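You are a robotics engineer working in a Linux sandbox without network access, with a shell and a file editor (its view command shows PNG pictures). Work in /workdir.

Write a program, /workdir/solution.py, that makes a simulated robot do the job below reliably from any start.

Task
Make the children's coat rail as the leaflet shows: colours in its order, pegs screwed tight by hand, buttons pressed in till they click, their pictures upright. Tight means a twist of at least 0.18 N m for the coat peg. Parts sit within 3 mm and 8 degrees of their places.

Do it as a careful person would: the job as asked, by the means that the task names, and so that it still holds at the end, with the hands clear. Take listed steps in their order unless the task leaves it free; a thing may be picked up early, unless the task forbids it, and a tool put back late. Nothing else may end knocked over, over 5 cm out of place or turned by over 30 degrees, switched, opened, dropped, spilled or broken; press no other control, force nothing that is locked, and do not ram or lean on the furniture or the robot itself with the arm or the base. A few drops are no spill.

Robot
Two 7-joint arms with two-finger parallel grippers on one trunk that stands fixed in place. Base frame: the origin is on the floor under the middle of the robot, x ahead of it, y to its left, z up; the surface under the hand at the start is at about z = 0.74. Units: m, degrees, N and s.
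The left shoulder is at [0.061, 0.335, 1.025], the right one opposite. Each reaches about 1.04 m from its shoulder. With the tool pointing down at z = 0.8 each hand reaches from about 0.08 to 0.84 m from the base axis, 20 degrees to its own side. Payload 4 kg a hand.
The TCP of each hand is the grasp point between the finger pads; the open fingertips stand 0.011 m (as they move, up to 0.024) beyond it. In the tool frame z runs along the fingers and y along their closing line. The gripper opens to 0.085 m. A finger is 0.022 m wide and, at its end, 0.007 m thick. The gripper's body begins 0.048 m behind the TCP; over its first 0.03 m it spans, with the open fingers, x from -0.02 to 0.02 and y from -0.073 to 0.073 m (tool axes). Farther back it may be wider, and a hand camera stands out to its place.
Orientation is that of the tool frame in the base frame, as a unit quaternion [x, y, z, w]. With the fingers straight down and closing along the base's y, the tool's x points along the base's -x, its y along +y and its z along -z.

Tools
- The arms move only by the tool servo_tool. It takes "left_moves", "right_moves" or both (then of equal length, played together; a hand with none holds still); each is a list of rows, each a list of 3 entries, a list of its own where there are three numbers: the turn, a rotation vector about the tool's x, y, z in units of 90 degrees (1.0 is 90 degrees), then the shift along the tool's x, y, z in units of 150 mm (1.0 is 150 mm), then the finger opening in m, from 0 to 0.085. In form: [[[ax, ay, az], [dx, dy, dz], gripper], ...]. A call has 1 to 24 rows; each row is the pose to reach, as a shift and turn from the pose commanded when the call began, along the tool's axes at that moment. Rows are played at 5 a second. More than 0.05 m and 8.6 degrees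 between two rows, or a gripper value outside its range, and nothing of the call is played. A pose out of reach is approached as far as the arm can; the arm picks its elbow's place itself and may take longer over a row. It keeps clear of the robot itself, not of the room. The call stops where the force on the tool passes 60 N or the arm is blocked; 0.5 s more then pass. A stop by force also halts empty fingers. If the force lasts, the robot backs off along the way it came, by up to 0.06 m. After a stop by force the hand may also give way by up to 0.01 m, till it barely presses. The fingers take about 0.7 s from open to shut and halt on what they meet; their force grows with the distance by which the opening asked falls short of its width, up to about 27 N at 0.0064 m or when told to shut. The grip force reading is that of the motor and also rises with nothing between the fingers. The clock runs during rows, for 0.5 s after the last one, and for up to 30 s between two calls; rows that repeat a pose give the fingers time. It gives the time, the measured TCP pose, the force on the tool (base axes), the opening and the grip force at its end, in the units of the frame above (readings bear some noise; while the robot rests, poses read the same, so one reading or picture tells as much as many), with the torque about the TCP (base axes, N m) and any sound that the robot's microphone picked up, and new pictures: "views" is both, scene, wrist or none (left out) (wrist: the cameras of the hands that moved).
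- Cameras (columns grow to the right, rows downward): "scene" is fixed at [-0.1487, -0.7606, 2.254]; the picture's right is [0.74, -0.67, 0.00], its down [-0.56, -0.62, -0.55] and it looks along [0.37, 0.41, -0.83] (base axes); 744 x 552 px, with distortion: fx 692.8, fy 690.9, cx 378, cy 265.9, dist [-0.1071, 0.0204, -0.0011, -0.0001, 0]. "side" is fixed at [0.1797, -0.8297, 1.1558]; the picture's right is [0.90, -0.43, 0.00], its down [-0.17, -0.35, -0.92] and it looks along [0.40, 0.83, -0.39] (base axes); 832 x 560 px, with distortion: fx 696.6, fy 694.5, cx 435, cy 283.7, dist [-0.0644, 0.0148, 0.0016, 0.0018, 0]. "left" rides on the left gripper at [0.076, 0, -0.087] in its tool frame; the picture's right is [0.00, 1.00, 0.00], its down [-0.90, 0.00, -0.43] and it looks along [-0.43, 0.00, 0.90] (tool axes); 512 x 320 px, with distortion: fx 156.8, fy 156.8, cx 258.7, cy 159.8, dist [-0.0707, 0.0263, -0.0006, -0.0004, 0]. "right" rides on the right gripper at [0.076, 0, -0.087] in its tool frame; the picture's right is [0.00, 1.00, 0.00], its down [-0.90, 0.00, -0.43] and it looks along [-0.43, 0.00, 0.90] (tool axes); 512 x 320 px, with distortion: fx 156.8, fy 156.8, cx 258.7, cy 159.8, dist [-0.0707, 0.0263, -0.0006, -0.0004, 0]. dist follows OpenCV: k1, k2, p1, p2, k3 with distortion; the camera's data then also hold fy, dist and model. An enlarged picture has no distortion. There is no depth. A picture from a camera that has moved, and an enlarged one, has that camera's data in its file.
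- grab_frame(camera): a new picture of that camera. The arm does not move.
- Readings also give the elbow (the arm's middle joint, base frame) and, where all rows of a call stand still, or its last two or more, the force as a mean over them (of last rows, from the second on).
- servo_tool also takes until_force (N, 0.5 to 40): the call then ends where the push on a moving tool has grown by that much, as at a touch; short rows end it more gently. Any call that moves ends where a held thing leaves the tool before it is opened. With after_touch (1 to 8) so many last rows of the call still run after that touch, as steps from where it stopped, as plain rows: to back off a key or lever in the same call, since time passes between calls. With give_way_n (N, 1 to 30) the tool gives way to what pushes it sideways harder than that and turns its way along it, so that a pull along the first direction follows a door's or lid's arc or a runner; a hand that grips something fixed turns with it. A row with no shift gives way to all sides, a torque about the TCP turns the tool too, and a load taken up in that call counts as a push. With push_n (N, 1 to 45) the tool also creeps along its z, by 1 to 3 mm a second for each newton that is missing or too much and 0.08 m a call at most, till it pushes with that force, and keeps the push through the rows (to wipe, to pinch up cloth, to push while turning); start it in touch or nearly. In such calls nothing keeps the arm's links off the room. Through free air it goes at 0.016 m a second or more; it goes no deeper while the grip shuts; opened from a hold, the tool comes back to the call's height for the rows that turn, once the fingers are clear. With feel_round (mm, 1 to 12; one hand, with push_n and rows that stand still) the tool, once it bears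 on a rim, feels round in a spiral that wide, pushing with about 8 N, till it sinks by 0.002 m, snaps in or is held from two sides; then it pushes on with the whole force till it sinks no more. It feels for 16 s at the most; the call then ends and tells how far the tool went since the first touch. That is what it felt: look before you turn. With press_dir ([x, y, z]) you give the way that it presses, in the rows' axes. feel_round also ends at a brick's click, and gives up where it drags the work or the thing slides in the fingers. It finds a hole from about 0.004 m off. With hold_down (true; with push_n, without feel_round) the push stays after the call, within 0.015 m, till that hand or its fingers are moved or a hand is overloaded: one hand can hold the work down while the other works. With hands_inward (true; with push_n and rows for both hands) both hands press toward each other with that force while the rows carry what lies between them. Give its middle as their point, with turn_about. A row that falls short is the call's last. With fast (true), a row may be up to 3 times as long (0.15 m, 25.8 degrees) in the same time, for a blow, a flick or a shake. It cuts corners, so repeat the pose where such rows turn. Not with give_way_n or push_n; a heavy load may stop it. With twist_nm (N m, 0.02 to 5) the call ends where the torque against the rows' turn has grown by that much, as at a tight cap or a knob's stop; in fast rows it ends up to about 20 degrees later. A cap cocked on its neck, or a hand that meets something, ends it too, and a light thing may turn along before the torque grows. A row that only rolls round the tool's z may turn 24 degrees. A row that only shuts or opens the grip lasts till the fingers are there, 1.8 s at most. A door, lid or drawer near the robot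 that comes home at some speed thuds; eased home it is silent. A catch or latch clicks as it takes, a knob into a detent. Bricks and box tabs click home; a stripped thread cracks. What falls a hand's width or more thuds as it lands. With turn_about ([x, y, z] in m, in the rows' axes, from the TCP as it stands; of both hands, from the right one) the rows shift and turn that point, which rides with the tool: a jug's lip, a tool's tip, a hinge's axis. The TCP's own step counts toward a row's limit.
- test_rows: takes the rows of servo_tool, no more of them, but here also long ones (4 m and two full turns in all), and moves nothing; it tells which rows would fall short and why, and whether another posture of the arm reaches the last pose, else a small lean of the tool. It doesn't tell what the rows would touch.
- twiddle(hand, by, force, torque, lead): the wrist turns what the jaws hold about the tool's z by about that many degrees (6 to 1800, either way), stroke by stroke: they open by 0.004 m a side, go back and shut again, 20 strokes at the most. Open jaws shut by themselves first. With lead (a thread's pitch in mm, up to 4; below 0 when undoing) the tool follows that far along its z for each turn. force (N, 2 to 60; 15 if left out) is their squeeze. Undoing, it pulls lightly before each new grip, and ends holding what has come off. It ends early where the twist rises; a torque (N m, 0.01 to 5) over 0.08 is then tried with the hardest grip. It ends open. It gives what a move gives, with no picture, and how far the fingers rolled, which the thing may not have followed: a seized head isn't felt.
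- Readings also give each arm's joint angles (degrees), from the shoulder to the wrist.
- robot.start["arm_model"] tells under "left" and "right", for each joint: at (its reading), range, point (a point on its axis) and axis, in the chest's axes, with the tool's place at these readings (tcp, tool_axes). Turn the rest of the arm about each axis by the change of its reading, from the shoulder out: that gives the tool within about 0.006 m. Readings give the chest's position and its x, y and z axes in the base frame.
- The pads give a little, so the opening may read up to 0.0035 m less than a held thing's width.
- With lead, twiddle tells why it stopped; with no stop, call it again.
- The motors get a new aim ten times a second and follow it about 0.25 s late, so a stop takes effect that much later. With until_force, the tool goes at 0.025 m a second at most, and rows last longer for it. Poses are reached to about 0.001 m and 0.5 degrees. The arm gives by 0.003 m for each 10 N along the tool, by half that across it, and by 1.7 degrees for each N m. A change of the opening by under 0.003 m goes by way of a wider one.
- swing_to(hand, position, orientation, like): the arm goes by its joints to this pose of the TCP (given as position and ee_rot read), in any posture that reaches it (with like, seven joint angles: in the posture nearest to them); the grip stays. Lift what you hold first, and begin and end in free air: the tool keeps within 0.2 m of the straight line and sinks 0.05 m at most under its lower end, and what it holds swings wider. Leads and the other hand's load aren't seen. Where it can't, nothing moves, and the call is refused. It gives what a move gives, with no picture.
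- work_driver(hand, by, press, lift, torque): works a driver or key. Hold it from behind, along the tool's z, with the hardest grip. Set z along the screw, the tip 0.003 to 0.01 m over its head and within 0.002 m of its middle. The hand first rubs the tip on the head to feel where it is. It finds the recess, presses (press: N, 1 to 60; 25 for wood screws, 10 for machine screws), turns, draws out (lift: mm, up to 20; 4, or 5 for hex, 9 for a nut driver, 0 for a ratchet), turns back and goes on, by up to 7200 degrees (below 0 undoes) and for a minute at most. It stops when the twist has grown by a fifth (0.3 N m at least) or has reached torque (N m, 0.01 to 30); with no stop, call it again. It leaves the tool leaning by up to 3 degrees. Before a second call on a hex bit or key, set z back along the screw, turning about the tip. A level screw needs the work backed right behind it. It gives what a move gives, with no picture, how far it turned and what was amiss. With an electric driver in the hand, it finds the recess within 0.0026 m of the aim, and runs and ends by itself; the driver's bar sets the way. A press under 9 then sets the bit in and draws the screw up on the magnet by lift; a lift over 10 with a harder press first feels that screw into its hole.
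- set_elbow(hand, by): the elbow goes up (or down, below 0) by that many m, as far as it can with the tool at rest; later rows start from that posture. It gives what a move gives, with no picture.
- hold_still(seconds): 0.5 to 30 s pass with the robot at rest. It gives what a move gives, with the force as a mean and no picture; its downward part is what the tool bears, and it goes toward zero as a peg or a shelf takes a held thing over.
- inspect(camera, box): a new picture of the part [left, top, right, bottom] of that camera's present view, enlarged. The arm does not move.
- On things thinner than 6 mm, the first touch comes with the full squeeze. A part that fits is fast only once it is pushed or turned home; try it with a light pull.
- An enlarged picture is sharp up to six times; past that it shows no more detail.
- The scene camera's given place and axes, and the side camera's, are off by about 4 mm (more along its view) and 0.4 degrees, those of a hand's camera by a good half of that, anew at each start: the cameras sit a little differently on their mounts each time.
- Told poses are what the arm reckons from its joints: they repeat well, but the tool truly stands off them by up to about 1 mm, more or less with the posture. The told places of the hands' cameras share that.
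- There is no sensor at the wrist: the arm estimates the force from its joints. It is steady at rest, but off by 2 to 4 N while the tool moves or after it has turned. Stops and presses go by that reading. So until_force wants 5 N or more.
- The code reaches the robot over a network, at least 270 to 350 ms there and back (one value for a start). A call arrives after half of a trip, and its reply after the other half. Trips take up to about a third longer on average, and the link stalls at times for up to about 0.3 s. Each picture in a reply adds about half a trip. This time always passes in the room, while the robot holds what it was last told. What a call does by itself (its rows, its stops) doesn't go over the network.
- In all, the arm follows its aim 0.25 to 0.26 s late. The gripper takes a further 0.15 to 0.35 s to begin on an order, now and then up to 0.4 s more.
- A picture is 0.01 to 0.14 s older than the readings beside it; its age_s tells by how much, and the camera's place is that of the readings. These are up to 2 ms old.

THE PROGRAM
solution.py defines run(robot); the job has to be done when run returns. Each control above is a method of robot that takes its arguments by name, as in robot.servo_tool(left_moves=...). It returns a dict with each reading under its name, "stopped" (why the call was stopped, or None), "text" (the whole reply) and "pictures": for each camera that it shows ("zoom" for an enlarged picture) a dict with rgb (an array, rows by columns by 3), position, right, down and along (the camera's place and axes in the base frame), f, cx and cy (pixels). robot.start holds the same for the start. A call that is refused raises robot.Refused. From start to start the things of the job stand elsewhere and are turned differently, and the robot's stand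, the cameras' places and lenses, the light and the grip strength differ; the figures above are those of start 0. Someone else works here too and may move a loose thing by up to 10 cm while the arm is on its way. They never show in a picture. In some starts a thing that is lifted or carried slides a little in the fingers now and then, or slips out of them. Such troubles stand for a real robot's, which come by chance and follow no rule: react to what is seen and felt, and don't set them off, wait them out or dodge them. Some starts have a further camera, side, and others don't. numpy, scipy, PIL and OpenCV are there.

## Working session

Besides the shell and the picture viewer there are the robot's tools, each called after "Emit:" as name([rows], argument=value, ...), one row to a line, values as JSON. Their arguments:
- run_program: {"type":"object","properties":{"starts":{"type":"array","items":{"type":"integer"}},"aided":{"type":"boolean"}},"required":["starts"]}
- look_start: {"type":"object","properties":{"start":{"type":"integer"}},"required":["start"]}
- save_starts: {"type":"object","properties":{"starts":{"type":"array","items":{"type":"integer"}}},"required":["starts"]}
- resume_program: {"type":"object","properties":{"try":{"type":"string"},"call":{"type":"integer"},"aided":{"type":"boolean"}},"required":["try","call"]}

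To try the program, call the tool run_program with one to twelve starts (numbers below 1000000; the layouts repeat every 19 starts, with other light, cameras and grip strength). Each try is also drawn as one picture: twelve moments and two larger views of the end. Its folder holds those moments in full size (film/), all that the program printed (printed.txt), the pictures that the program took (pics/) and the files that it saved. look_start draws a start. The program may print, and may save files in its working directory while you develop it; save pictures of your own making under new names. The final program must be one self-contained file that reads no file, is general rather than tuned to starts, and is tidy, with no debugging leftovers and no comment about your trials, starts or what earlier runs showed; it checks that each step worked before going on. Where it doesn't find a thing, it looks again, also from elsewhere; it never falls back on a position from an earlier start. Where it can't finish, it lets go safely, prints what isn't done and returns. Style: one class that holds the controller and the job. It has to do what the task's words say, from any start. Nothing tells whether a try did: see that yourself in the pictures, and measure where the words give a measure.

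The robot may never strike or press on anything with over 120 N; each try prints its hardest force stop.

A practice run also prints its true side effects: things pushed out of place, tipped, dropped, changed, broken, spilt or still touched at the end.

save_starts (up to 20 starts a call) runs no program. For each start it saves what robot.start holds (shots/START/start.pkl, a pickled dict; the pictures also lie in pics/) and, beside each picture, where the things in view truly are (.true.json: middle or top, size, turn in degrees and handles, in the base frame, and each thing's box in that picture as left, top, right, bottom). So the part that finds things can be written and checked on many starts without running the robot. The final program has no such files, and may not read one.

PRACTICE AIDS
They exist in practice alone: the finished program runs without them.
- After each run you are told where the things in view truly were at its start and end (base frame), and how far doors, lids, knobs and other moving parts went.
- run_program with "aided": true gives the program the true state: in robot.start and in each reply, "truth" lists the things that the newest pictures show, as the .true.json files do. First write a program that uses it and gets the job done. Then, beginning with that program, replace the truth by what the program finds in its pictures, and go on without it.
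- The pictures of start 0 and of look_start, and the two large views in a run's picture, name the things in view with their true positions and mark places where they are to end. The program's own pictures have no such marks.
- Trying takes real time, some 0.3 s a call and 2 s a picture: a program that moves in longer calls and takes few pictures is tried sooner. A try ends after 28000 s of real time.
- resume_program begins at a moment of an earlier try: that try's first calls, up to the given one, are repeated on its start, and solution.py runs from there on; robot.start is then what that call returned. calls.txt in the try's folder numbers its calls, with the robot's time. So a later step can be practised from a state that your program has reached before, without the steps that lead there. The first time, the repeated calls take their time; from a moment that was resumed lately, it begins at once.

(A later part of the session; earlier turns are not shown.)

View /tmp/a.png

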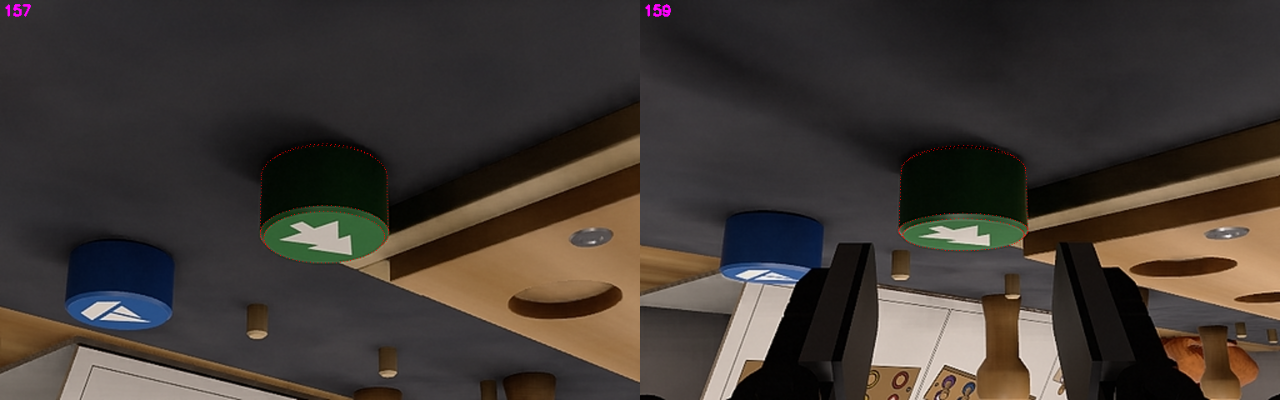

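Emit:
run_program(starts=[38,40,41,42,44,48,49,51,53,54,55,56], aided=false)

```text
start 38: the program ran to its end; ended at 1530 s after 594 calls; force stops 0; side effects: none; picture: runs/017_start38/film.png
truly, at the start (base frame, m): red collar middle [0.582, 0.257, 0.754], turned 179.0 degrees; yellow collar middle [0.675, 0.232, 0.754], turned -102.0 degrees; green collar middle [0.732, 0.034, 0.754], turned -91.0 degrees; blue collar middle [0.663, 0.065, 0.754], turned -2.0 degrees; purple collar middle [0.678, 0.392, 0.752], turned -179.0 degrees; coat peg middle [0.736, 0.229, 0.779], turned 57.0 degrees; red heart button middle [0.615, -0.353, 0.759], turned 172.0 degrees; coat peg middle [0.664, 0.13, 0.779], turned 110.0 degrees; yellow mushroom button middle [0.428, -0.308, 0.749], turned -27.0 degrees; coat peg middle [0.661, -0.054, 0.779], turned 94.0 degrees; green tree button middle [0.593, -0.3, 0.759], turned -80.0 degrees; coat peg middle [0.734, -0.171, 0.779], turned -120.0 degrees; blue boat button middle [0.662, -0.281, 0.759], turned 125.0 degrees; coat peg middle [0.655, -0.215, 0.779], turned 12.0 degrees; purple house button middle [0.477, -0.434, 0.756], turned 5.0 degrees; peg board middle [0.563, -0.015, 0.765], turned -90.0 degrees
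truly, at the end (base frame, m): red collar middle [0.539, 0.162, 0.77], turned 134.0 degrees; yellow collar middle [0.54, 0.073, 0.77], turned -105.0 degrees; green collar middle [0.539, -0.015, 0.77], turned -45.0 degrees; blue collar middle [0.539, -0.103, 0.77], turned -16.0 degrees; purple collar middle [0.54, -0.191, 0.77], turned -150.0 degrees; coat peg middle [0.54, 0.161, 0.804], turned 76.0 degrees; red heart button middle [0.592, 0.161, 0.769], turned -91.0 degrees; coat peg middle [0.54, 0.073, 0.804], turned 101.0 degrees; yellow mushroom button middle [0.592, 0.073, 0.769], turned -90.0 degrees; coat peg middle [0.539, -0.015, 0.804], turned 82.0 degrees; green tree button middle [0.591, -0.015, 0.769], turned -90.0 degrees; coat peg middle [0.539, -0.103, 0.804], turned -180.0 degrees; blue boat button middle [0.591, -0.103, 0.769], turned -90.0 degrees; coat peg middle [0.539, -0.191, 0.804], turned -1.0 degrees; purple house button middle [0.591, -0.191, 0.769], turned -90.0 degrees
green place, button: it is not where it was
The rail is finished.

start 40: the program ran to its end; ended at 1749 s after 694 calls; force stops 0; side effects: none; picture: runs/017_start40/film.png
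truly, at the start (base frame, m): red collar middle [0.723, 0.387, 0.754], turned 51.0 degrees; yellow collar middle [0.622, 0.381, 0.754], turned -127.0 degrees; green collar middle [0.417, 0.153, 0.744], turned -27.0 degrees; blue collar middle [0.681, 0.103, 0.754], turned -18.0 degrees; purple collar middle [0.632, 0.486, 0.744], turned 0.0 degrees; coat peg middle [0.752, 0.254, 0.779], turned -18.0 degrees; red heart button middle [0.644, -0.374, 0.755], turned 149.0 degrees; coat peg middle [0.742, 0.168, 0.779], turned -20.0 degrees; yellow mushroom button middle [0.535, -0.233, 0.759], turned 57.0 degrees; coat peg middle [0.685, -0.073, 0.779], turned 127.0 degrees; green tree button middle [0.605, -0.24, 0.759], turned -99.0 degrees; coat peg middle [0.729, -0.126, 0.779], turned 14.0 degrees; blue boat button middle [0.765, -0.264, 0.756], turned 179.0 degrees; coat peg middle [0.786, -0.206, 0.769], turned 78.0 degrees; purple house button middle [0.572, -0.352, 0.759], turned 23.0 degrees; peg board middle [0.563, 0.035, 0.765], turned -90.0 degrees
truly, at the end (base frame, m): red collar middle [0.539, 0.211, 0.77], turned 51.0 degrees; yellow collar middle [0.54, 0.123, 0.77], turned -156.0 degrees; green collar middle [0.539, 0.035, 0.77], turned -13.0 degrees; blue collar middle [0.539, -0.054, 0.77], turned -34.0 degrees; purple collar middle [0.539, -0.142, 0.77], turned -15.0 degrees; coat peg middle [0.539, 0.211, 0.804], turned 16.0 degrees; red heart button middle [0.591, 0.211, 0.769], turned -90.0 degrees; coat peg middle [0.539, 0.123, 0.804], turned 14.0 degrees; yellow mushroom button middle [0.591, 0.123, 0.769], turned -89.0 degrees; coat peg middle [0.539, 0.035, 0.804], turned 111.0 degrees; green tree button middle [0.591, 0.035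, 0.769], turned -90.0 degrees; coat peg middle [0.539, -0.053, 0.804], turned -46.0 degrees; blue boat button middle [0.591, -0.053, 0.769], turned -90.0 degrees; coat peg middle [0.539, -0.141, 0.804], turned 38.0 degrees; purple house button middle [0.591, -0.141, 0.769], turned -91.0 degrees
purple place, button: it has slipped out of the fingers
purple place, peg: it is not where it was
The rail is finished.

start 41: the program ran to its end; ended at 1460 s after 560 calls; force stops 0; side effects: none; picture: runs/017_start41/film.png
truly, at the start (base frame, m): red collar middle [0.404, 0.313, 0.744], turned 147.0 degrees; yellow collar middle [0.396, 0.124, 0.744], turned -93.0 degrees; green collar middle [0.562, 0.315, 0.754], turned 10.0 degrees; blue collar middle [0.578, 0.423, 0.754], turned -124.0 degrees; purple collar middle [0.722, 0.439, 0.753], turned -133.0 degrees; coat peg middle [0.688, 0.317, 0.779], turned 129.0 degrees; red heart button middle [0.631, -0.35, 0.759], turned 119.0 degrees; coat peg middle [0.669, 0.154, 0.779], turned 58.0 degrees; yellow mushroom button middle [0.448, -0.194, 0.755], turned -172.0 degrees; coat peg middle [0.653, -0.038, 0.779], turned 119.0 degrees; green tree button middle [0.568, -0.271, 0.759], turned 29.0 degrees; coat peg middle [0.748, -0.11, 0.779], turned 23.0 degrees; blue boat button middle [0.65, -0.261, 0.759], turned 61.0 degrees; coat peg middle [0.693, -0.175, 0.779], turned -90.0 degrees; purple house button middle [0.527, -0.334, 0.759], turned 44.0 degrees; peg board middle [0.563, 0.035, 0.765], turned -90.0 degrees
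truly, at the end (base frame, m): red collar middle [0.539, 0.211, 0.77], turned 133.0 degrees; yellow collar middle [0.539, 0.123, 0.77], turned -77.0 degrees; green collar middle [0.539, 0.035, 0.77], turned -20.0 degrees; blue collar middle [0.539, -0.054, 0.77], turned -153.0 degrees; purple collar middle [0.539, -0.142, 0.77], turned -136.0 degrees; coat peg middle [0.54, 0.211, 0.804], turned 112.0 degrees; red heart button middle [0.592, 0.211, 0.769], turned -90.0 degrees; coat peg middle [0.539, 0.123, 0.804], turned 45.0 degrees; yellow mushroom button middle [0.591, 0.123, 0.769], turned -88.0 degrees; coat peg middle [0.539, 0.035, 0.804], turned 111.0 degrees; green tree button middle [0.591, 0.035, 0.769], turned -90.0 degrees; coat peg middle [0.539, -0.053, 0.804], turned -31.0 degrees; blue boat button middle [0.591, -0.053, 0.769], turned -90.0 degrees; coat peg middle [0.539, -0.141, 0.804], turned -101.0 degrees; purple house button middle [0.591, -0.141, 0.769], turned -91.0 degrees
purple place, collar: it has slipped out of the fingers
purple place, collar: it has shifted in the fingers
The rail is finished.

start 42: the program ran to its end; ended at 1428 s after 562 calls; force stops 0; side effects: none; picture: runs/017_start42/film.png
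truly, at the start (base frame, m): red collar middle [0.672, 0.138, 0.754], turned 162.0 degrees; yellow collar middle [0.643, 0.349, 0.754], turned 114.0 degrees; green collar middle [0.717, 0.369, 0.754], turned 65.0 degrees; blue collar middle [0.678, 0.009, 0.754], turned -154.0 degrees; purple collar middle [0.449, 0.251, 0.751], turned -135.0 degrees; coat peg middle [0.737, 0.254, 0.779], turned 75.0 degrees; red heart button middle [0.611, -0.413, 0.759], turned 53.0 degrees; coat peg middle [0.744, 0.083, 0.779], turned -163.0 degrees; yellow mushroom button middle [0.538, -0.34, 0.759], turned -161.0 degrees; coat peg middle [0.658, -0.097, 0.779], turned -31.0 degrees; green tree button middle [0.593, -0.3, 0.759], turned -80.0 degrees; coat peg middle [0.728, -0.165, 0.779], turned -74.0 degrees; blue boat button middle [0.718, -0.306, 0.759], turned -27.0 degrees; coat peg middle [0.692, -0.249, 0.779], turned -179.0 degrees; purple house button middle [0.528, -0.39, 0.759], turned 178.0 degrees; peg board middle [0.563, -0.015, 0.765], turned -90.0 degrees
truly, at the end (base frame, m): red collar middle [0.54, 0.161, 0.77], turned 71.0 degrees; yellow collar middle [0.539, 0.073, 0.77], turned 99.0 degrees; green collar middle [0.539, -0.015, 0.77], turned 64.0 degrees; blue collar middle [0.54, -0.103, 0.77], turned -168.0 degrees; purple collar middle [0.539, -0.191, 0.77], turned -91.0 degrees; coat peg middle [0.539, 0.161, 0.804], turned 89.0 degrees; red heart button middle [0.591, 0.161, 0.769], turned -90.0 degrees; coat peg middle [0.539, 0.073, 0.804], turned -134.0 degrees; yellow mushroom button middle [0.591, 0.073, 0.769], turned -92.0 degrees; coat peg middle [0.539, -0.015, 0.804], turned -44.0 degrees; green tree button middle [0.591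, -0.015, 0.769], turned -91.0 degrees; coat peg middle [0.539, -0.103, 0.804], turned -135.0 degrees; blue boat button middle [0.591, -0.103, 0.769], turned -89.0 degrees; coat peg middle [0.539, -0.191, 0.804], turned 169.0 degrees; purple house button middle [0.591, -0.191, 0.769], turned -91.0 degrees
red place, button: it has slipped out of the fingers
blue place, peg: it has shifted in the fingers
The rail is finished.

start 44: the program ran to its end; ended at 1475 s after 553 calls; force stops 0; side effects: none; picture: runs/017_start44/film.png
truly, at the start (base frame, m): red collar middle [0.742, 0.362, 0.754], turned -99.0 degrees; yellow collar middle [0.454, 0.468, 0.753], turned -168.0 degrees; green collar middle [0.616, 0.41, 0.754], turned 8.0 degrees; blue collar middle [0.683, 0.102, 0.754], turned -28.0 degrees; purple collar middle [0.611, 0.551, 0.744], turned 126.0 degrees; coat peg middle [0.743, 0.256, 0.779], turned -143.0 degrees; red heart button middle [0.655, -0.357, 0.749], turned -160.0 degrees; coat peg middle [0.75, 0.11, 0.779], turned 22.0 degrees; yellow mushroom button middle [0.517, -0.178, 0.759], turned -80.0 degrees; coat peg middle [0.751, -0.041, 0.779], turned -141.0 degrees; green tree button middle [0.597, -0.218, 0.759], turned 83.0 degrees; coat peg middle [0.677, -0.089, 0.779], turned 19.0 degrees; blue boat button middle [0.718, -0.266, 0.759], turned 104.0 degrees; coat peg middle [0.738, -0.152, 0.779], turned -40.0 degrees; purple house button middle [0.498, -0.335, 0.749], turned -145.0 degrees; peg board middle [0.563, 0.085, 0.765], turned -90.0 degrees
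truly, at the end (base frame, m): red collar middle [0.539, 0.261, 0.77], turned -71.0 degrees; yellow collar middle [0.539, 0.174, 0.77], turned -167.0 degrees; green collar middle [0.54, 0.086, 0.77], turned -23.0 degrees; blue collar middle [0.539, -0.002, 0.77], turned -44.0 degrees; purple collar middle [0.539, -0.09, 0.77], turned 111.0 degrees; coat peg middle [0.539, 0.262, 0.804], turned -122.0 degrees; red heart button middle [0.591, 0.262, 0.769], turned -90.0 degrees; coat peg middle [0.539, 0.174, 0.804], turned 57.0 degrees; yellow mushroom button middle [0.591, 0.174, 0.769], turned -89.0 degrees; coat peg middle [0.539, 0.086, 0.804], turned 160.0 degrees; green tree button middle [0.591, 0.086, 0.769], turned -89.0 degrees; coat peg middle [0.539, -0.002, 0.804], turned 5.0 degrees; blue boat button middle [0.591, -0.002, 0.769], turned -91.0 degrees; coat peg middle [0.539, -0.09, 0.804], turned -98.0 degrees; purple house button middle [0.591, -0.09, 0.769], turned -90.0 degrees; peg board middle [0.562, 0.086, 0.765], turned -90.0 degrees
The rail is finished.

start 48: the program ran to its end; ended at 1588 s after 626 calls; force stops 0; side effects: none; picture: runs/017_start48/film.png
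truly, at the start (base frame, m): red collar middle [0.682, 0.26, 0.754], turned 151.0 degrees; yellow collar middle [0.363, 0.397, 0.744], turned 110.0 degrees; green collar middle [0.732, 0.123, 0.754], turned -175.0 degrees; blue collar middle [0.517, 0.316, 0.754], turned 107.0 degrees; purple collar middle [0.448, 0.27, 0.751], turned 93.0 degrees; coat peg middle [0.749, 0.237, 0.779], turned -27.0 degrees; red heart button middle [0.665, -0.448, 0.749], turned 91.0 degrees; coat peg middle [0.688, 0.066, 0.779], turned -4.0 degrees; yellow mushroom button middle [0.482, -0.349, 0.759], turned 97.0 degrees; coat peg middle [0.689, -0.045, 0.779], turned 95.0 degrees; green tree button middle [0.614, -0.343, 0.759], turned -81.0 degrees; coat peg middle [0.726, -0.15, 0.779], turned 109.0 degrees; blue boat button middle [0.722, -0.346, 0.759], turned 92.0 degrees; coat peg middle [0.777, -0.269, 0.769], turned -62.0 degrees; purple house button middle [0.553, -0.375, 0.759], turned -110.0 degrees; peg board middle [0.563, -0.015, 0.765], turned -90.0 degrees
truly, at the end (base frame, m): red collar middle [0.54, 0.162, 0.77], turned 150.0 degrees; yellow collar middle [0.54, 0.074, 0.77], turned 104.0 degrees; green collar middle [0.54, -0.014, 0.77], turned -164.0 degrees; blue collar middle [0.539, -0.103, 0.77], turned 92.0 degrees; purple collar middle [0.54, -0.19, 0.77], turned 136.0 degrees; coat peg middle [0.54, 0.162, 0.804], turned 4.0 degrees; red heart button middle [0.592, 0.162, 0.769], turned -90.0 degrees; coat peg middle [0.54, 0.074, 0.804], turned -14.0 degrees; yellow mushroom button middle [0.592, 0.074, 0.769], turned -90.0 degrees; coat peg middle [0.54, -0.014, 0.804], turned 38.0 degrees; green tree button middle [0.592, -0.014, 0.769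], turned -90.0 degrees; coat peg middle [0.54, -0.102, 0.804], turned 51.0 degrees; blue boat button middle [0.592, -0.102, 0.769], turned -89.0 degrees; coat peg middle [0.54, -0.19, 0.804], turned -119.0 degrees; purple house button middle [0.592, -0.19, 0.769], turned -91.0 degrees
purple place, button: it is not where it was
red place, collar: it does not go in
While recovering: found no spot to set it down
The rail is finished.

start 49: the program ran to its end; ended at 1530 s after 580 calls; force stops 0; side effects: none; picture: runs/017_start49/film.png
truly, at the start (base frame, m): red collar middle [0.523, 0.384, 0.754], turned 91.0 degrees; yellow collar middle [0.784, 0.415, 0.744], turned -124.0 degrees; green collar middle [0.504, 0.255, 0.753], turned -37.0 degrees; blue collar middle [0.514, 0.176, 0.754], turned 5.0 degrees; purple collar middle [0.471, 0.468, 0.744], turned -45.0 degrees; coat peg middle [0.708, 0.29, 0.779], turned 90.0 degrees; red heart button middle [0.683, -0.375, 0.759], turned -65.0 degrees; coat peg middle [0.771, 0.139, 0.779], turned -122.0 degrees; yellow mushroom button middle [0.524, -0.305, 0.759], turned -69.0 degrees; coat peg middle [0.727, -0.076, 0.779], turned 110.0 degrees; green tree button middle [0.658, -0.277, 0.759], turned -8.0 degrees; coat peg middle [0.792, -0.106, 0.779], turned -159.0 degrees; blue boat button middle [0.74, -0.283, 0.759], turned 8.0 degrees; coat peg middle [0.704, -0.225, 0.779], turned -77.0 degrees; purple house button middle [0.519, -0.365, 0.759], turned 107.0 degrees; peg board middle [0.613, -0.015, 0.765], turned -90.0 degrees
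truly, at the end (base frame, m): red collar middle [0.589, 0.161, 0.77], turned 75.0 degrees; yellow collar middle [0.59, 0.074, 0.77], turned -138.0 degrees; green collar middle [0.589, -0.014, 0.77], turned -7.0 degrees; blue collar middle [0.589, -0.102, 0.77], turned 6.0 degrees; purple collar middle [0.589, -0.19, 0.77], turned -31.0 degrees; coat peg middle [0.589, 0.161, 0.804], turned 80.0 degrees; red heart button middle [0.641, 0.162, 0.769], turned -91.0 degrees; coat peg middle [0.589, 0.073, 0.804], turned -91.0 degrees; yellow mushroom button middle [0.641, 0.074, 0.769], turned -90.0 degrees; coat peg middle [0.589, -0.015, 0.804], turned 53.0 degrees; green tree button middle [0.641, -0.014, 0.769], turned -91.0 degrees; coat peg middle [0.589, -0.103, 0.804], turned 147.0 degrees; blue boat button middle [0.641, -0.102, 0.769], turned -89.0 degrees; coat peg middle [0.589, -0.191, 0.804], turned -91.0 degrees; purple house button middle [0.641, -0.19, 0.769], turned -91.0 degrees
The rail is finished.

start 51: the program ran to its end; ended at 1611 s after 635 calls; force stops 0; side effects: none; picture: runs/017_start51/film.png
truly, at the start (base frame, m): red collar middle [0.525, 0.423, 0.754], turned 153.0 degrees; yellow collar middle [0.692, 0.498, 0.744], turned 3.0 degrees; green collar middle [0.453, 0.108, 0.744], turned 32.0 degrees; blue collar middle [0.686, 0.306, 0.754], turned -111.0 degrees; purple collar middle [0.595, 0.339, 0.754], turned -180.0 degrees; coat peg middle [0.783, 0.306, 0.779], turned -103.0 degrees; red heart button middle [0.687, -0.373, 0.755], turned 147.0 degrees; coat peg middle [0.721, 0.135, 0.779], turned 97.0 degrees; yellow mushroom button middle [0.54, -0.265, 0.759], turned -167.0 degrees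; coat peg middle [0.77, -0.026, 0.779], turned -90.0 degrees; green tree button middle [0.643, -0.25, 0.759], turned -80.0 degrees; coat peg middle [0.798, -0.135, 0.779], turned 14.0 degrees; blue boat button middle [0.718, -0.25, 0.759], turned -50.0 degrees; coat peg middle [0.775, -0.212, 0.779], turned 123.0 degrees; purple house button middle [0.621, -0.307, 0.759], turned -4.0 degrees; peg board middle [0.613, 0.035, 0.765], turned -90.0 degrees
truly, at the end (base frame, m): red collar middle [0.589, 0.211, 0.77], turned 137.0 degrees; yellow collar middle [0.59, 0.123, 0.77], turned -12.0 degrees; green collar middle [0.589, 0.035, 0.77], turned 47.0 degrees; blue collar middle [0.589, -0.052, 0.77], turned -127.0 degrees; purple collar middle [0.59, -0.141, 0.77], turned -165.0 degrees; coat peg middle [0.589, 0.211, 0.804], turned -91.0 degrees; red heart button middle [0.641, 0.211, 0.769], turned -90.0 degrees; coat peg middle [0.589, 0.123, 0.804], turned 88.0 degrees; yellow mushroom button middle [0.641, 0.123, 0.769], turned -89.0 degrees; coat peg middle [0.589, 0.035, 0.804], turned -166.0 degrees; green tree button middle [0.641, 0.035, 0.769], turned -91.0 degrees; coat peg middle [0.589, -0.053, 0.804], turned -50.0 degrees; blue boat button middle [0.641, -0.053, 0.769], turned -89.0 degrees; coat peg middle [0.589, -0.141, 0.804], turned 61.0 degrees; purple house button middle [0.641, -0.141, 0.769], turned -91.0 degrees
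green place, button: it has slipped out of the fingers
While recovering: the hand did not get through: stopped in row 1 (right hand): the held thing left the tool; the commanded pose is now the measured one
red place, peg: it is not where it was
The rail is finished.

start 53: the program ran to its end; ended at 1581 s after 596 calls; force stops 0; side effects: none; picture: runs/017_start53/film.png
truly, at the start (base frame, m): red collar middle [0.573, 0.338, 0.753], turned 167.0 degrees; yellow collar middle [0.753, 0.396, 0.744], turned -75.0 degrees; green collar middle [0.793, 0.268, 0.754], turned -7.0 degrees; blue collar middle [0.511, 0.175, 0.754], turned -145.0 degrees; purple collar middle [0.661, 0.312, 0.754], turned 5.0 degrees; coat peg middle [0.804, 0.172, 0.779], turned 150.0 degrees; red heart button middle [0.69, -0.483, 0.749], turned 31.0 degrees; coat peg middle [0.711, 0.047, 0.779], turned -51.0 degrees; yellow mushroom button middle [0.528, -0.341, 0.759], turned -179.0 degrees; coat peg middle [0.773, -0.168, 0.779], turned 134.0 degrees; green tree button middle [0.643, -0.35, 0.759], turned -80.0 degrees; coat peg middle [0.713, -0.209, 0.779], turned 9.0 degrees; blue boat button middle [0.744, -0.358, 0.759], turned 10.0 degrees; coat peg middle [0.727, -0.281, 0.779], turned 33.0 degrees; purple house button middle [0.537, -0.444, 0.759], turned -74.0 degrees; peg board middle [0.613, -0.065, 0.765], turned -90.0 degrees
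truly, at the end (base frame, m): red collar middle [0.589, 0.111, 0.77], turned 151.0 degrees; yellow collar middle [0.59, 0.023, 0.77], turned -74.0 degrees; green collar middle [0.589, -0.065, 0.77], turned 52.0 degrees; blue collar middle [0.589, -0.153, 0.77], turned -133.0 degrees; purple collar middle [0.589, -0.241, 0.77], turned 18.0 degrees; coat peg middle [0.589, 0.111, 0.804], turned -179.0 degrees; red heart button middle [0.641, 0.111, 0.769], turned -90.0 degrees; coat peg middle [0.589, 0.023, 0.804], turned -113.0 degrees; yellow mushroom button middle [0.641, 0.023, 0.769], turned -91.0 degrees; coat peg middle [0.589, -0.065, 0.804], turned 78.0 degrees; green tree button middle [0.641, -0.065, 0.769], turned -91.0 degrees; coat peg middle [0.589, -0.153, 0.804], turned -5.0 degrees; blue boat button middle [0.641, -0.153, 0.769], turned -90.0 degrees; coat peg middle [0.59, -0.241, 0.804], turned 19.0 degrees; purple house button middle [0.642, -0.241, 0.769], turned -91.0 degrees
The rail is finished.

start 54: the program ran to its end; ended at 1634 s after 607 calls; force stops 0; side effects: none; picture: runs/017_start54/film.png
truly, at the start (base frame, m): red collar middle [0.3, 0.207, 0.744], turned -68.0 degrees; yellow collar middle [0.629, 0.303, 0.754], turned -137.0 degrees; green collar middle [0.521, 0.336, 0.754], turned 101.0 degrees; blue collar middle [0.636, 0.399, 0.754], turned -154.0 degrees; purple collar middle [0.469, 0.417, 0.754], turned -30.0 degrees; coat peg middle [0.746, 0.238, 0.779], turned 125.0 degrees; red heart button middle [0.634, -0.386, 0.749], turned -52.0 degrees; coat peg middle [0.781, 0.159, 0.769], turned 83.0 degrees; yellow mushroom button middle [0.447, -0.228, 0.754], turned -13.0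 degrees; coat peg middle [0.669, -0.034, 0.779], turned -120.0 degrees; green tree button middle [0.593, -0.25, 0.759], turned -80.0 degrees; coat peg middle [0.719, -0.106, 0.779], turned -11.0 degrees; blue boat button middle [0.694, -0.303, 0.759], turned 25.0 degrees; coat peg middle [0.663, -0.182, 0.779], turned -170.0 degrees; purple house button middle [0.559, -0.372, 0.756], turned 116.0 degrees; peg board middle [0.563, 0.035, 0.765], turned -90.0 degrees
truly, at the end (base frame, m): red collar middle [0.539, 0.21, 0.77], turned -82.0 degrees; yellow collar middle [0.539, 0.122, 0.77], turned -153.0 degrees; green collar middle [0.539, 0.034, 0.77], turned 86.0 degrees; blue collar middle [0.539, -0.053, 0.77], turned -168.0 degrees; purple collar middle [0.539, -0.141, 0.77], turned -45.0 degrees; coat peg middle [0.539, 0.21, 0.804], turned 154.0 degrees; red heart button middle [0.591, 0.21, 0.769], turned -90.0 degrees; coat peg middle [0.539, 0.122, 0.804], turned -50.0 degrees; yellow mushroom button middle [0.591, 0.122, 0.769], turned -90.0 degrees; coat peg middle [0.539, 0.034, 0.804], turned -138.0 degrees; green tree button middle [0.591, 0.034, 0.769], turned -90.0 degrees; coat peg middle [0.539, -0.054, 0.804], turned -68.0 degrees; blue boat button middle [0.591, -0.054, 0.769], turned -89.0 degrees; coat peg middle [0.539, -0.142, 0.804], turned 174.0 degrees; purple house button middle [0.591, -0.142, 0.769], turned -90.0 degrees
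red place, button: it is not where it was
The rail is finished.

start 55: the program ran to its end; ended at 1438 s after 534 calls; force stops 0; side effects: none; picture: runs/017_start55/film.png
truly, at the start (base frame, m): red collar middle [0.57, 0.397, 0.751], turned -163.0 degrees; yellow collar middle [0.603, 0.257, 0.754], turned 172.0 degrees; green collar middle [0.672, 0.345, 0.754], turned -103.0 degrees; blue collar middle [0.387, 0.019, 0.744], turned -172.0 degrees; purple collar middle [0.453, 0.111, 0.752], turned 31.0 degrees; coat peg middle [0.649, 0.148, 0.779], turned 173.0 degrees; red heart button middle [0.633, -0.375, 0.759], turned -65.0 degrees; coat peg middle [0.752, 0.018, 0.779], turned 80.0 degrees; yellow mushroom button middle [0.463, -0.304, 0.759], turned 70.0 degrees; coat peg middle [0.712, -0.053, 0.779], turned -116.0 degrees; green tree button middle [0.611, -0.323, 0.759], turned -173.0 degrees; coat peg middle [0.731, -0.133, 0.779], turned 140.0 degrees; blue boat button middle [0.698, -0.344, 0.759], turned -113.0 degrees; coat peg middle [0.738, -0.216, 0.779], turned 121.0 degrees; purple house button middle [0.52, -0.377, 0.759], turned -94.0 degrees; peg board middle [0.563, -0.015, 0.765], turned -90.0 degrees
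truly, at the end (base frame, m): red collar middle [0.54, 0.161, 0.77], turned 168.0 degrees; yellow collar middle [0.539, 0.073, 0.77], turned 126.0 degrees; green collar middle [0.539, -0.015, 0.77], turned -133.0 degrees; blue collar middle [0.539, -0.103, 0.77], turned -158.0 degrees; purple collar middle [0.539, -0.191, 0.77], turned 12.0 degrees; coat peg middle [0.539, 0.161, 0.804], turned 160.0 degrees; red heart button middle [0.591, 0.161, 0.769], turned -91.0 degrees; coat peg middle [0.539, 0.073, 0.804], turned 113.0 degrees; yellow mushroom button middle [0.591, 0.073, 0.769], turned -91.0 degrees; coat peg middle [0.539, -0.015, 0.804], turned -173.0 degrees; green tree button middle [0.591, -0.015, 0.769], turned -90.0 degrees; coat peg middle [0.539, -0.103, 0.804], turned 86.0 degrees; blue boat button middle [0.591, -0.103, 0.769], turned -90.0 degrees; coat peg middle [0.539, -0.191, 0.804], turned 80.0 degrees; purple house button middle [0.591, -0.191, 0.769], turned -91.0 degrees
The rail is finished.

start 56: the program ran to its end; ended at 1545 s after 596 calls; force stops 0; side effects: none; picture: runs/017_start56/film.png
truly, at the start (base frame, m): red collar middle [0.661, 0.425, 0.744], turned 127.0 degrees; yellow collar middle [0.789, -0.02, 0.754], turned 99.0 degrees; green collar middle [0.709, 0.255, 0.754], turned 128.0 degrees; blue collar middle [0.53, 0.229, 0.754], turned -69.0 degrees; purple collar middle [0.631, 0.312, 0.754], turned 122.0 degrees; coat peg middle [0.771, 0.153, 0.779], turned -22.0 degrees; red heart button middle [0.664, -0.426, 0.759], turned 104.0 degrees; coat peg middle [0.702, 0.077, 0.779], turned -1.0 degrees; yellow mushroom button middle [0.528, -0.363, 0.759], turned 41.0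 degrees; coat peg middle [0.72, -0.111, 0.779], turned 97.0 degrees; green tree button middle [0.643, -0.35, 0.759], turned -80.0 degrees; coat peg middle [0.791, -0.176, 0.779], turned 48.0 degrees; blue boat button middle [0.77, -0.342, 0.759], turned 111.0 degrees; coat peg middle [0.702, -0.264, 0.779], turned 161.0 degrees; purple house button middle [0.627, -0.492, 0.749], turned 84.0 degrees; peg board middle [0.613, -0.065, 0.765], turned -90.0 degrees
truly, at the end (base frame, m): red collar middle [0.589, 0.111, 0.77], turned 96.0 degrees; yellow collar middle [0.589, 0.023, 0.77], turned 71.0 degrees; green collar middle [0.589, -0.065, 0.77], turned 113.0 degrees; blue collar middle [0.589, -0.152, 0.77], turned -53.0 degrees; purple collar middle [0.589, -0.241, 0.77], turned 136.0 degrees; coat peg middle [0.589, 0.111, 0.804], turned 13.0 degrees; red heart button middle [0.641, 0.111, 0.769], turned -90.0 degrees; coat peg middle [0.589, 0.023, 0.804], turned -11.0 degrees; yellow mushroom button middle [0.641, 0.023, 0.769], turned -89.0 degrees; coat peg middle [0.589, -0.065, 0.804], turned 39.0 degrees; green tree button middle [0.641, -0.065, 0.769], turned -90.0 degrees; coat peg middle [0.589, -0.153, 0.804], turned -9.0 degrees; blue boat button middle [0.641, -0.153, 0.769], turned -90.0 degrees; coat peg middle [0.589, -0.241, 0.804], turned 151.0 degrees; purple house button middle [0.641, -0.241, 0.769], turned -91.0 degrees
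blue place, button: it has slipped out of the fingers
The rail is finished.
```

```bash
cd /workdir; cmp job.py solution.py && echo identical; ls runs/017_start48; ls runs/017_start48/pics | wc -l; head -5 runs/017_start48/calls.txt | cut -c1-250; grep -i -m3 'snap\|torque' runs/017_start48/calls.txt | cut -c1-250; grep -n twiddle runs/017_start48/calls.txt | head -3 | cut -c1-250; df -h /workdir | tail -1
```

```text
identical
calls.txt
film
film.png
pics
printed.txt
solution.py
550
1 3.1 s swing_to
2 5.9 s swing_to
3 9.3 s servo_tool
4 9.6 s inspect
5 15.2 s servo_tool
479:479 795.2 s twiddle
480:480 870.6 s twiddle
503:503 961.2 s twiddle
/dev/vda        252G  4.9G   77G   7% /
```

View /workdir/runs/017_start48/film.png

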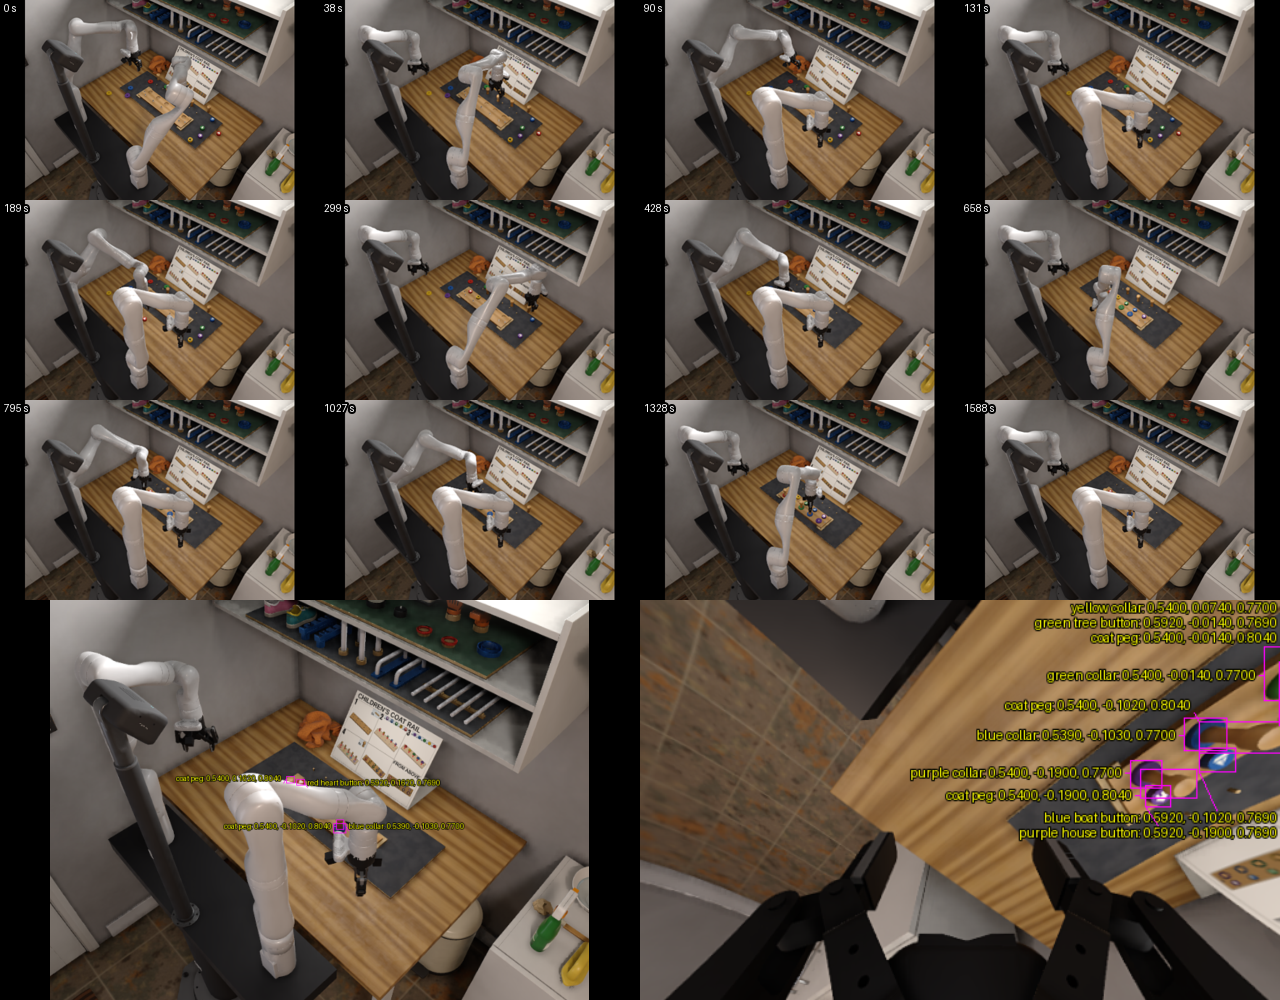

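```bash
cd /workdir && cmp job.py solution.py && cmp job.py dev/job_v6.py && echo same && wc -l solution.py && python3 -m py_compile solution.py && ls runs | tail -20 && cat runs/017_start48/printed.txt && ls runs/017_start48 && ls runs/017_start48/pics | wc -l && cat runs/017_start48/calls.txt | head -300
```

```text
same
1436 solution.py
014_start31
014_start33
015_start23
015_start30
015_start37
016_start23
016_start30
016_start37
017_start38
017_start40
017_start41
017_start42
017_start44
017_start48
017_start49
017_start51
017_start53
017_start54
017_start55
017_start56
purple place, button: it is not where it was
red place, collar: it does not go in
While recovering: found no spot to set it down
The rail is finished.
calls.txt
film
film.png
pics
printed.txt
solution.py
550
1 3.1 s swing_to
2 5.9 s swing_to
3 9.3 s servo_tool
4 9.6 s inspect
5 15.2 s servo_tool
6 16.7 s servo_tool
7 19.3 s servo_tool
8 19.6 s inspect
9 21.3 s servo_tool
10 22.9 s servo_tool
11 23.9 s servo_tool
12 24.2 s inspect
13 24.7 s inspect
14 25.2 s inspect
15 27.1 s servo_tool
16 27.4 s inspect
17 27.9 s inspect
18 28.4 s inspect
19 31.9 s servo_tool
20 32.2 s inspect
21 32.8 s inspect
22 33.2 s inspect
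23 36.9 s servo_tool
24 37.2 s inspect
25 37.7 s inspect
26 38.2 s inspect
27 40.0 s servo_tool
28 40.3 s inspect
29 40.8 s inspect
30 41.4 s inspect
31 46.5 s servo_tool
32 50.4 s servo_tool
33 51.8 s servo_tool
34 54.8 s servo_tool
35 55.1 s inspect
36 56.7 s servo_tool
37 58.2 s servo_tool
38 59.3 s servo_tool
39 59.6 s inspect
40 60.1 s inspect
41 60.6 s inspect
42 62.4 s servo_tool
43 62.8 s inspect
44 63.3 s inspect
45 63.8 s inspect
46 67.3 s servo_tool
47 67.6 s inspect
48 68.1 s inspect
49 68.6 s inspect
50 72.3 s servo_tool
51 72.7 s inspect
52 73.2 s inspect
53 73.7 s inspect
54 75.5 s servo_tool
55 75.8 s inspect
56 76.3 s inspect
57 76.9 s inspect
58 82.9 s servo_tool
59 84.0 s servo_tool
60 84.2 s inspect
61 84.8 s inspect
62 86.9 s servo_tool
63 87.2 s inspect
64 87.8 s inspect
65 89.8 s servo_tool
66 90.1 s inspect
67 90.6 s inspect
68 94.1 s servo_tool
69 95.9 s servo_tool
70 96.2 s inspect
71 96.8 s inspect
72 99.0 s servo_tool
73 99.3 s inspect
74 99.8 s inspect
75 101.9 s servo_tool
76 102.2 s inspect
77 102.7 s inspect
78 104.7 s servo_tool
79 105.0 s inspect
80 108.4 s servo_tool
81 108.7 s inspect
82 109.6 s inspect
83 110.1 s inspect
84 112.6 s servo_tool
85 113.0 s inspect
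86 113.8 s inspect
87 114.3 s inspect
88 114.8 s inspect
89 115.8 s inspect
90 116.3 s inspect
91 116.8 s inspect
92 117.6 s inspect
93 118.4 s inspect
94 118.9 s inspect
95 119.5 s inspect
96 121.7 s servo_tool
97 122.0 s inspect
98 122.8 s inspect
99 123.4 s inspect
100 123.9 s inspect
101 124.5 s inspect
102 125.0 s inspect
103 125.8 s inspect
104 126.8 s inspect
105 127.3 s inspect
106 130.9 s servo_tool
107 132.9 s servo_tool
108 133.2 s inspect
109 134.2 s inspect
110 134.7 s inspect
111 135.7 s inspect
112 136.4 s inspect
113 138.7 s servo_tool
114 139.0 s inspect
115 140.0 s inspect
116 140.5 s inspect
117 141.5 s inspect
118 142.4 s inspect
119 143.3 s inspect
120 145.7 s servo_tool
121 146.0 s inspect
122 146.8 s inspect
123 147.3 s inspect
124 147.9 s inspect
125 148.5 s inspect
126 152.7 s servo_tool
127 155.7 s servo_tool
128 156.1 s inspect
129 156.7 s inspect
130 158.8 s servo_tool
131 159.1 s inspect
132 161.7 s servo_tool
133 163.8 s servo_tool
134 165.4 s servo_tool
135 165.8 s inspect
136 167.7 s servo_tool
137 171.8 s servo_tool
138 173.2 s servo_tool
139 173.5 s inspect
140 177.4 s servo_tool
141 179.2 s servo_tool
142 181.3 s servo_tool
143 185.6 s servo_tool
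144 189.1 s servo_tool
145 189.4 s inspect
146 190.2 s inspect
147 192.2 s servo_tool
148 192.5 s inspect
149 195.2 s servo_tool
150 197.2 s servo_tool
151 198.8 s servo_tool
152 199.1 s inspect
153 200.9 s servo_tool
154 206.5 s servo_tool
155 207.5 s servo_tool
156 208.8 s servo_tool
157 209.1 s inspect
158 209.7 s inspect
159 211.7 s servo_tool
160 212.0 s inspect
161 214.7 s servo_tool
162 216.5 s servo_tool
163 218.1 s servo_tool
164 218.5 s inspect
165 224.5 s servo_tool
166 230.4 s servo_tool
167 230.8 s inspect
168 231.6 s inspect
169 233.6 s servo_tool
170 233.9 s inspect
171 236.8 s servo_tool
172 238.8 s servo_tool
173 240.4 s servo_tool
174 240.7 s inspect
175 242.4 s servo_tool
176 248.2 s servo_tool
177 249.6 s servo_tool
178 250.0 s inspect
179 250.5 s inspect
180 252.6 s servo_tool
181 252.9 s inspect
182 254.8 s servo_tool
183 255.1 s inspect
184 257.7 s servo_tool
185 259.6 s servo_tool
186 261.4 s servo_tool
187 261.7 s inspect
188 265.4 s servo_tool
189 265.8 s inspect
190 266.6 s inspect
191 267.1 s inspect
192 267.5 s inspect
193 268.1 s inspect
194 269.9 s servo_tool
195 270.3 s inspect
196 272.9 s servo_tool
197 275.0 s servo_tool
198 276.7 s servo_tool
199 277.0 s inspect
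200 278.6 s servo_tool
201 281.3 s servo_tool
202 282.6 s servo_tool
203 282.9 s inspect
204 283.3 s inspect
205 285.4 s servo_tool
206 285.6 s inspect
207 288.3 s servo_tool
208 290.2 s servo_tool
209 291.9 s servo_tool
210 292.2 s inspect
211 298.7 s servo_tool
212 300.7 s servo_tool
213 301.1 s inspect
214 301.9 s inspect
215 303.7 s servo_tool
216 304.0 s inspect
217 307.4 s servo_tool
218 309.4 s servo_tool
219 311.1 s servo_tool
220 311.4 s inspect
221 313.2 s servo_tool
222 318.9 s servo_tool
223 320.0 s servo_tool
224 321.2 s servo_tool
225 321.6 s inspect
226 322.0 s inspect
227 324.1 s servo_tool
228 324.5 s inspect
229 327.4 s servo_tool
230 328.8 s servo_tool
231 330.5 s servo_tool
232 330.8 s inspect
233 333.8 s servo_tool
234 334.1 s inspect
235 334.8 s inspect
236 336.9 s servo_tool
237 337.3 s inspect
238 339.0 s servo_tool
239 339.3 s inspect
240 340.0 s inspect
241 340.7 s inspect
242 341.3 s inspect
243 343.3 s servo_tool
244 343.6 s inspect
245 344.3 s inspect
246 346.2 s servo_tool
247 346.6 s inspect
248 349.2 s servo_tool
249 351.4 s servo_tool
250 353.0 s servo_tool
251 353.3 s inspect
252 355.0 s servo_tool
253 356.9 s servo_tool
254 358.1 s servo_tool
255 358.4 s inspect
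256 358.9 s inspect
257 361.1 s servo_tool
258 361.4 s inspect
259 364.0 s servo_tool
260 366.2 s servo_tool
261 368.0 s servo_tool
262 368.3 s inspect
263 372.1 s servo_tool
264 375.6 s servo_tool
265 375.9 s inspect
266 376.7 s inspect
267 378.7 s servo_tool
268 379.1 s inspect
269 381.7 s servo_tool
270 383.9 s servo_tool
271 385.5 s servo_tool
272 385.9 s inspect
273 387.7 s servo_tool
274 389.5 s servo_tool
275 390.7 s servo_tool
276 391.0 s inspect
277 391.5 s inspect
278 393.6 s servo_tool
279 393.9 s inspect
280 395.7 s servo_tool
281 396.0 s inspect
282 399.3 s servo_tool
283 400.7 s servo_tool
284 401.7 s servo_tool
285 402.9 s servo_tool
286 403.3 s inspect
287 403.8 s inspect
288 406.0 s servo_tool
289 406.3 s inspect
290 409.7 s servo_tool
291 427.5 s servo_tool
292 428.9 s servo_tool
293 429.9 s servo_tool
294 431.1 s servo_tool
295 431.5 s inspect
296 432.0 s inspect
297 434.2 s servo_tool
298 434.5 s inspect
299 437.9 s servo_tool
300 455.4 s servo_tool
```

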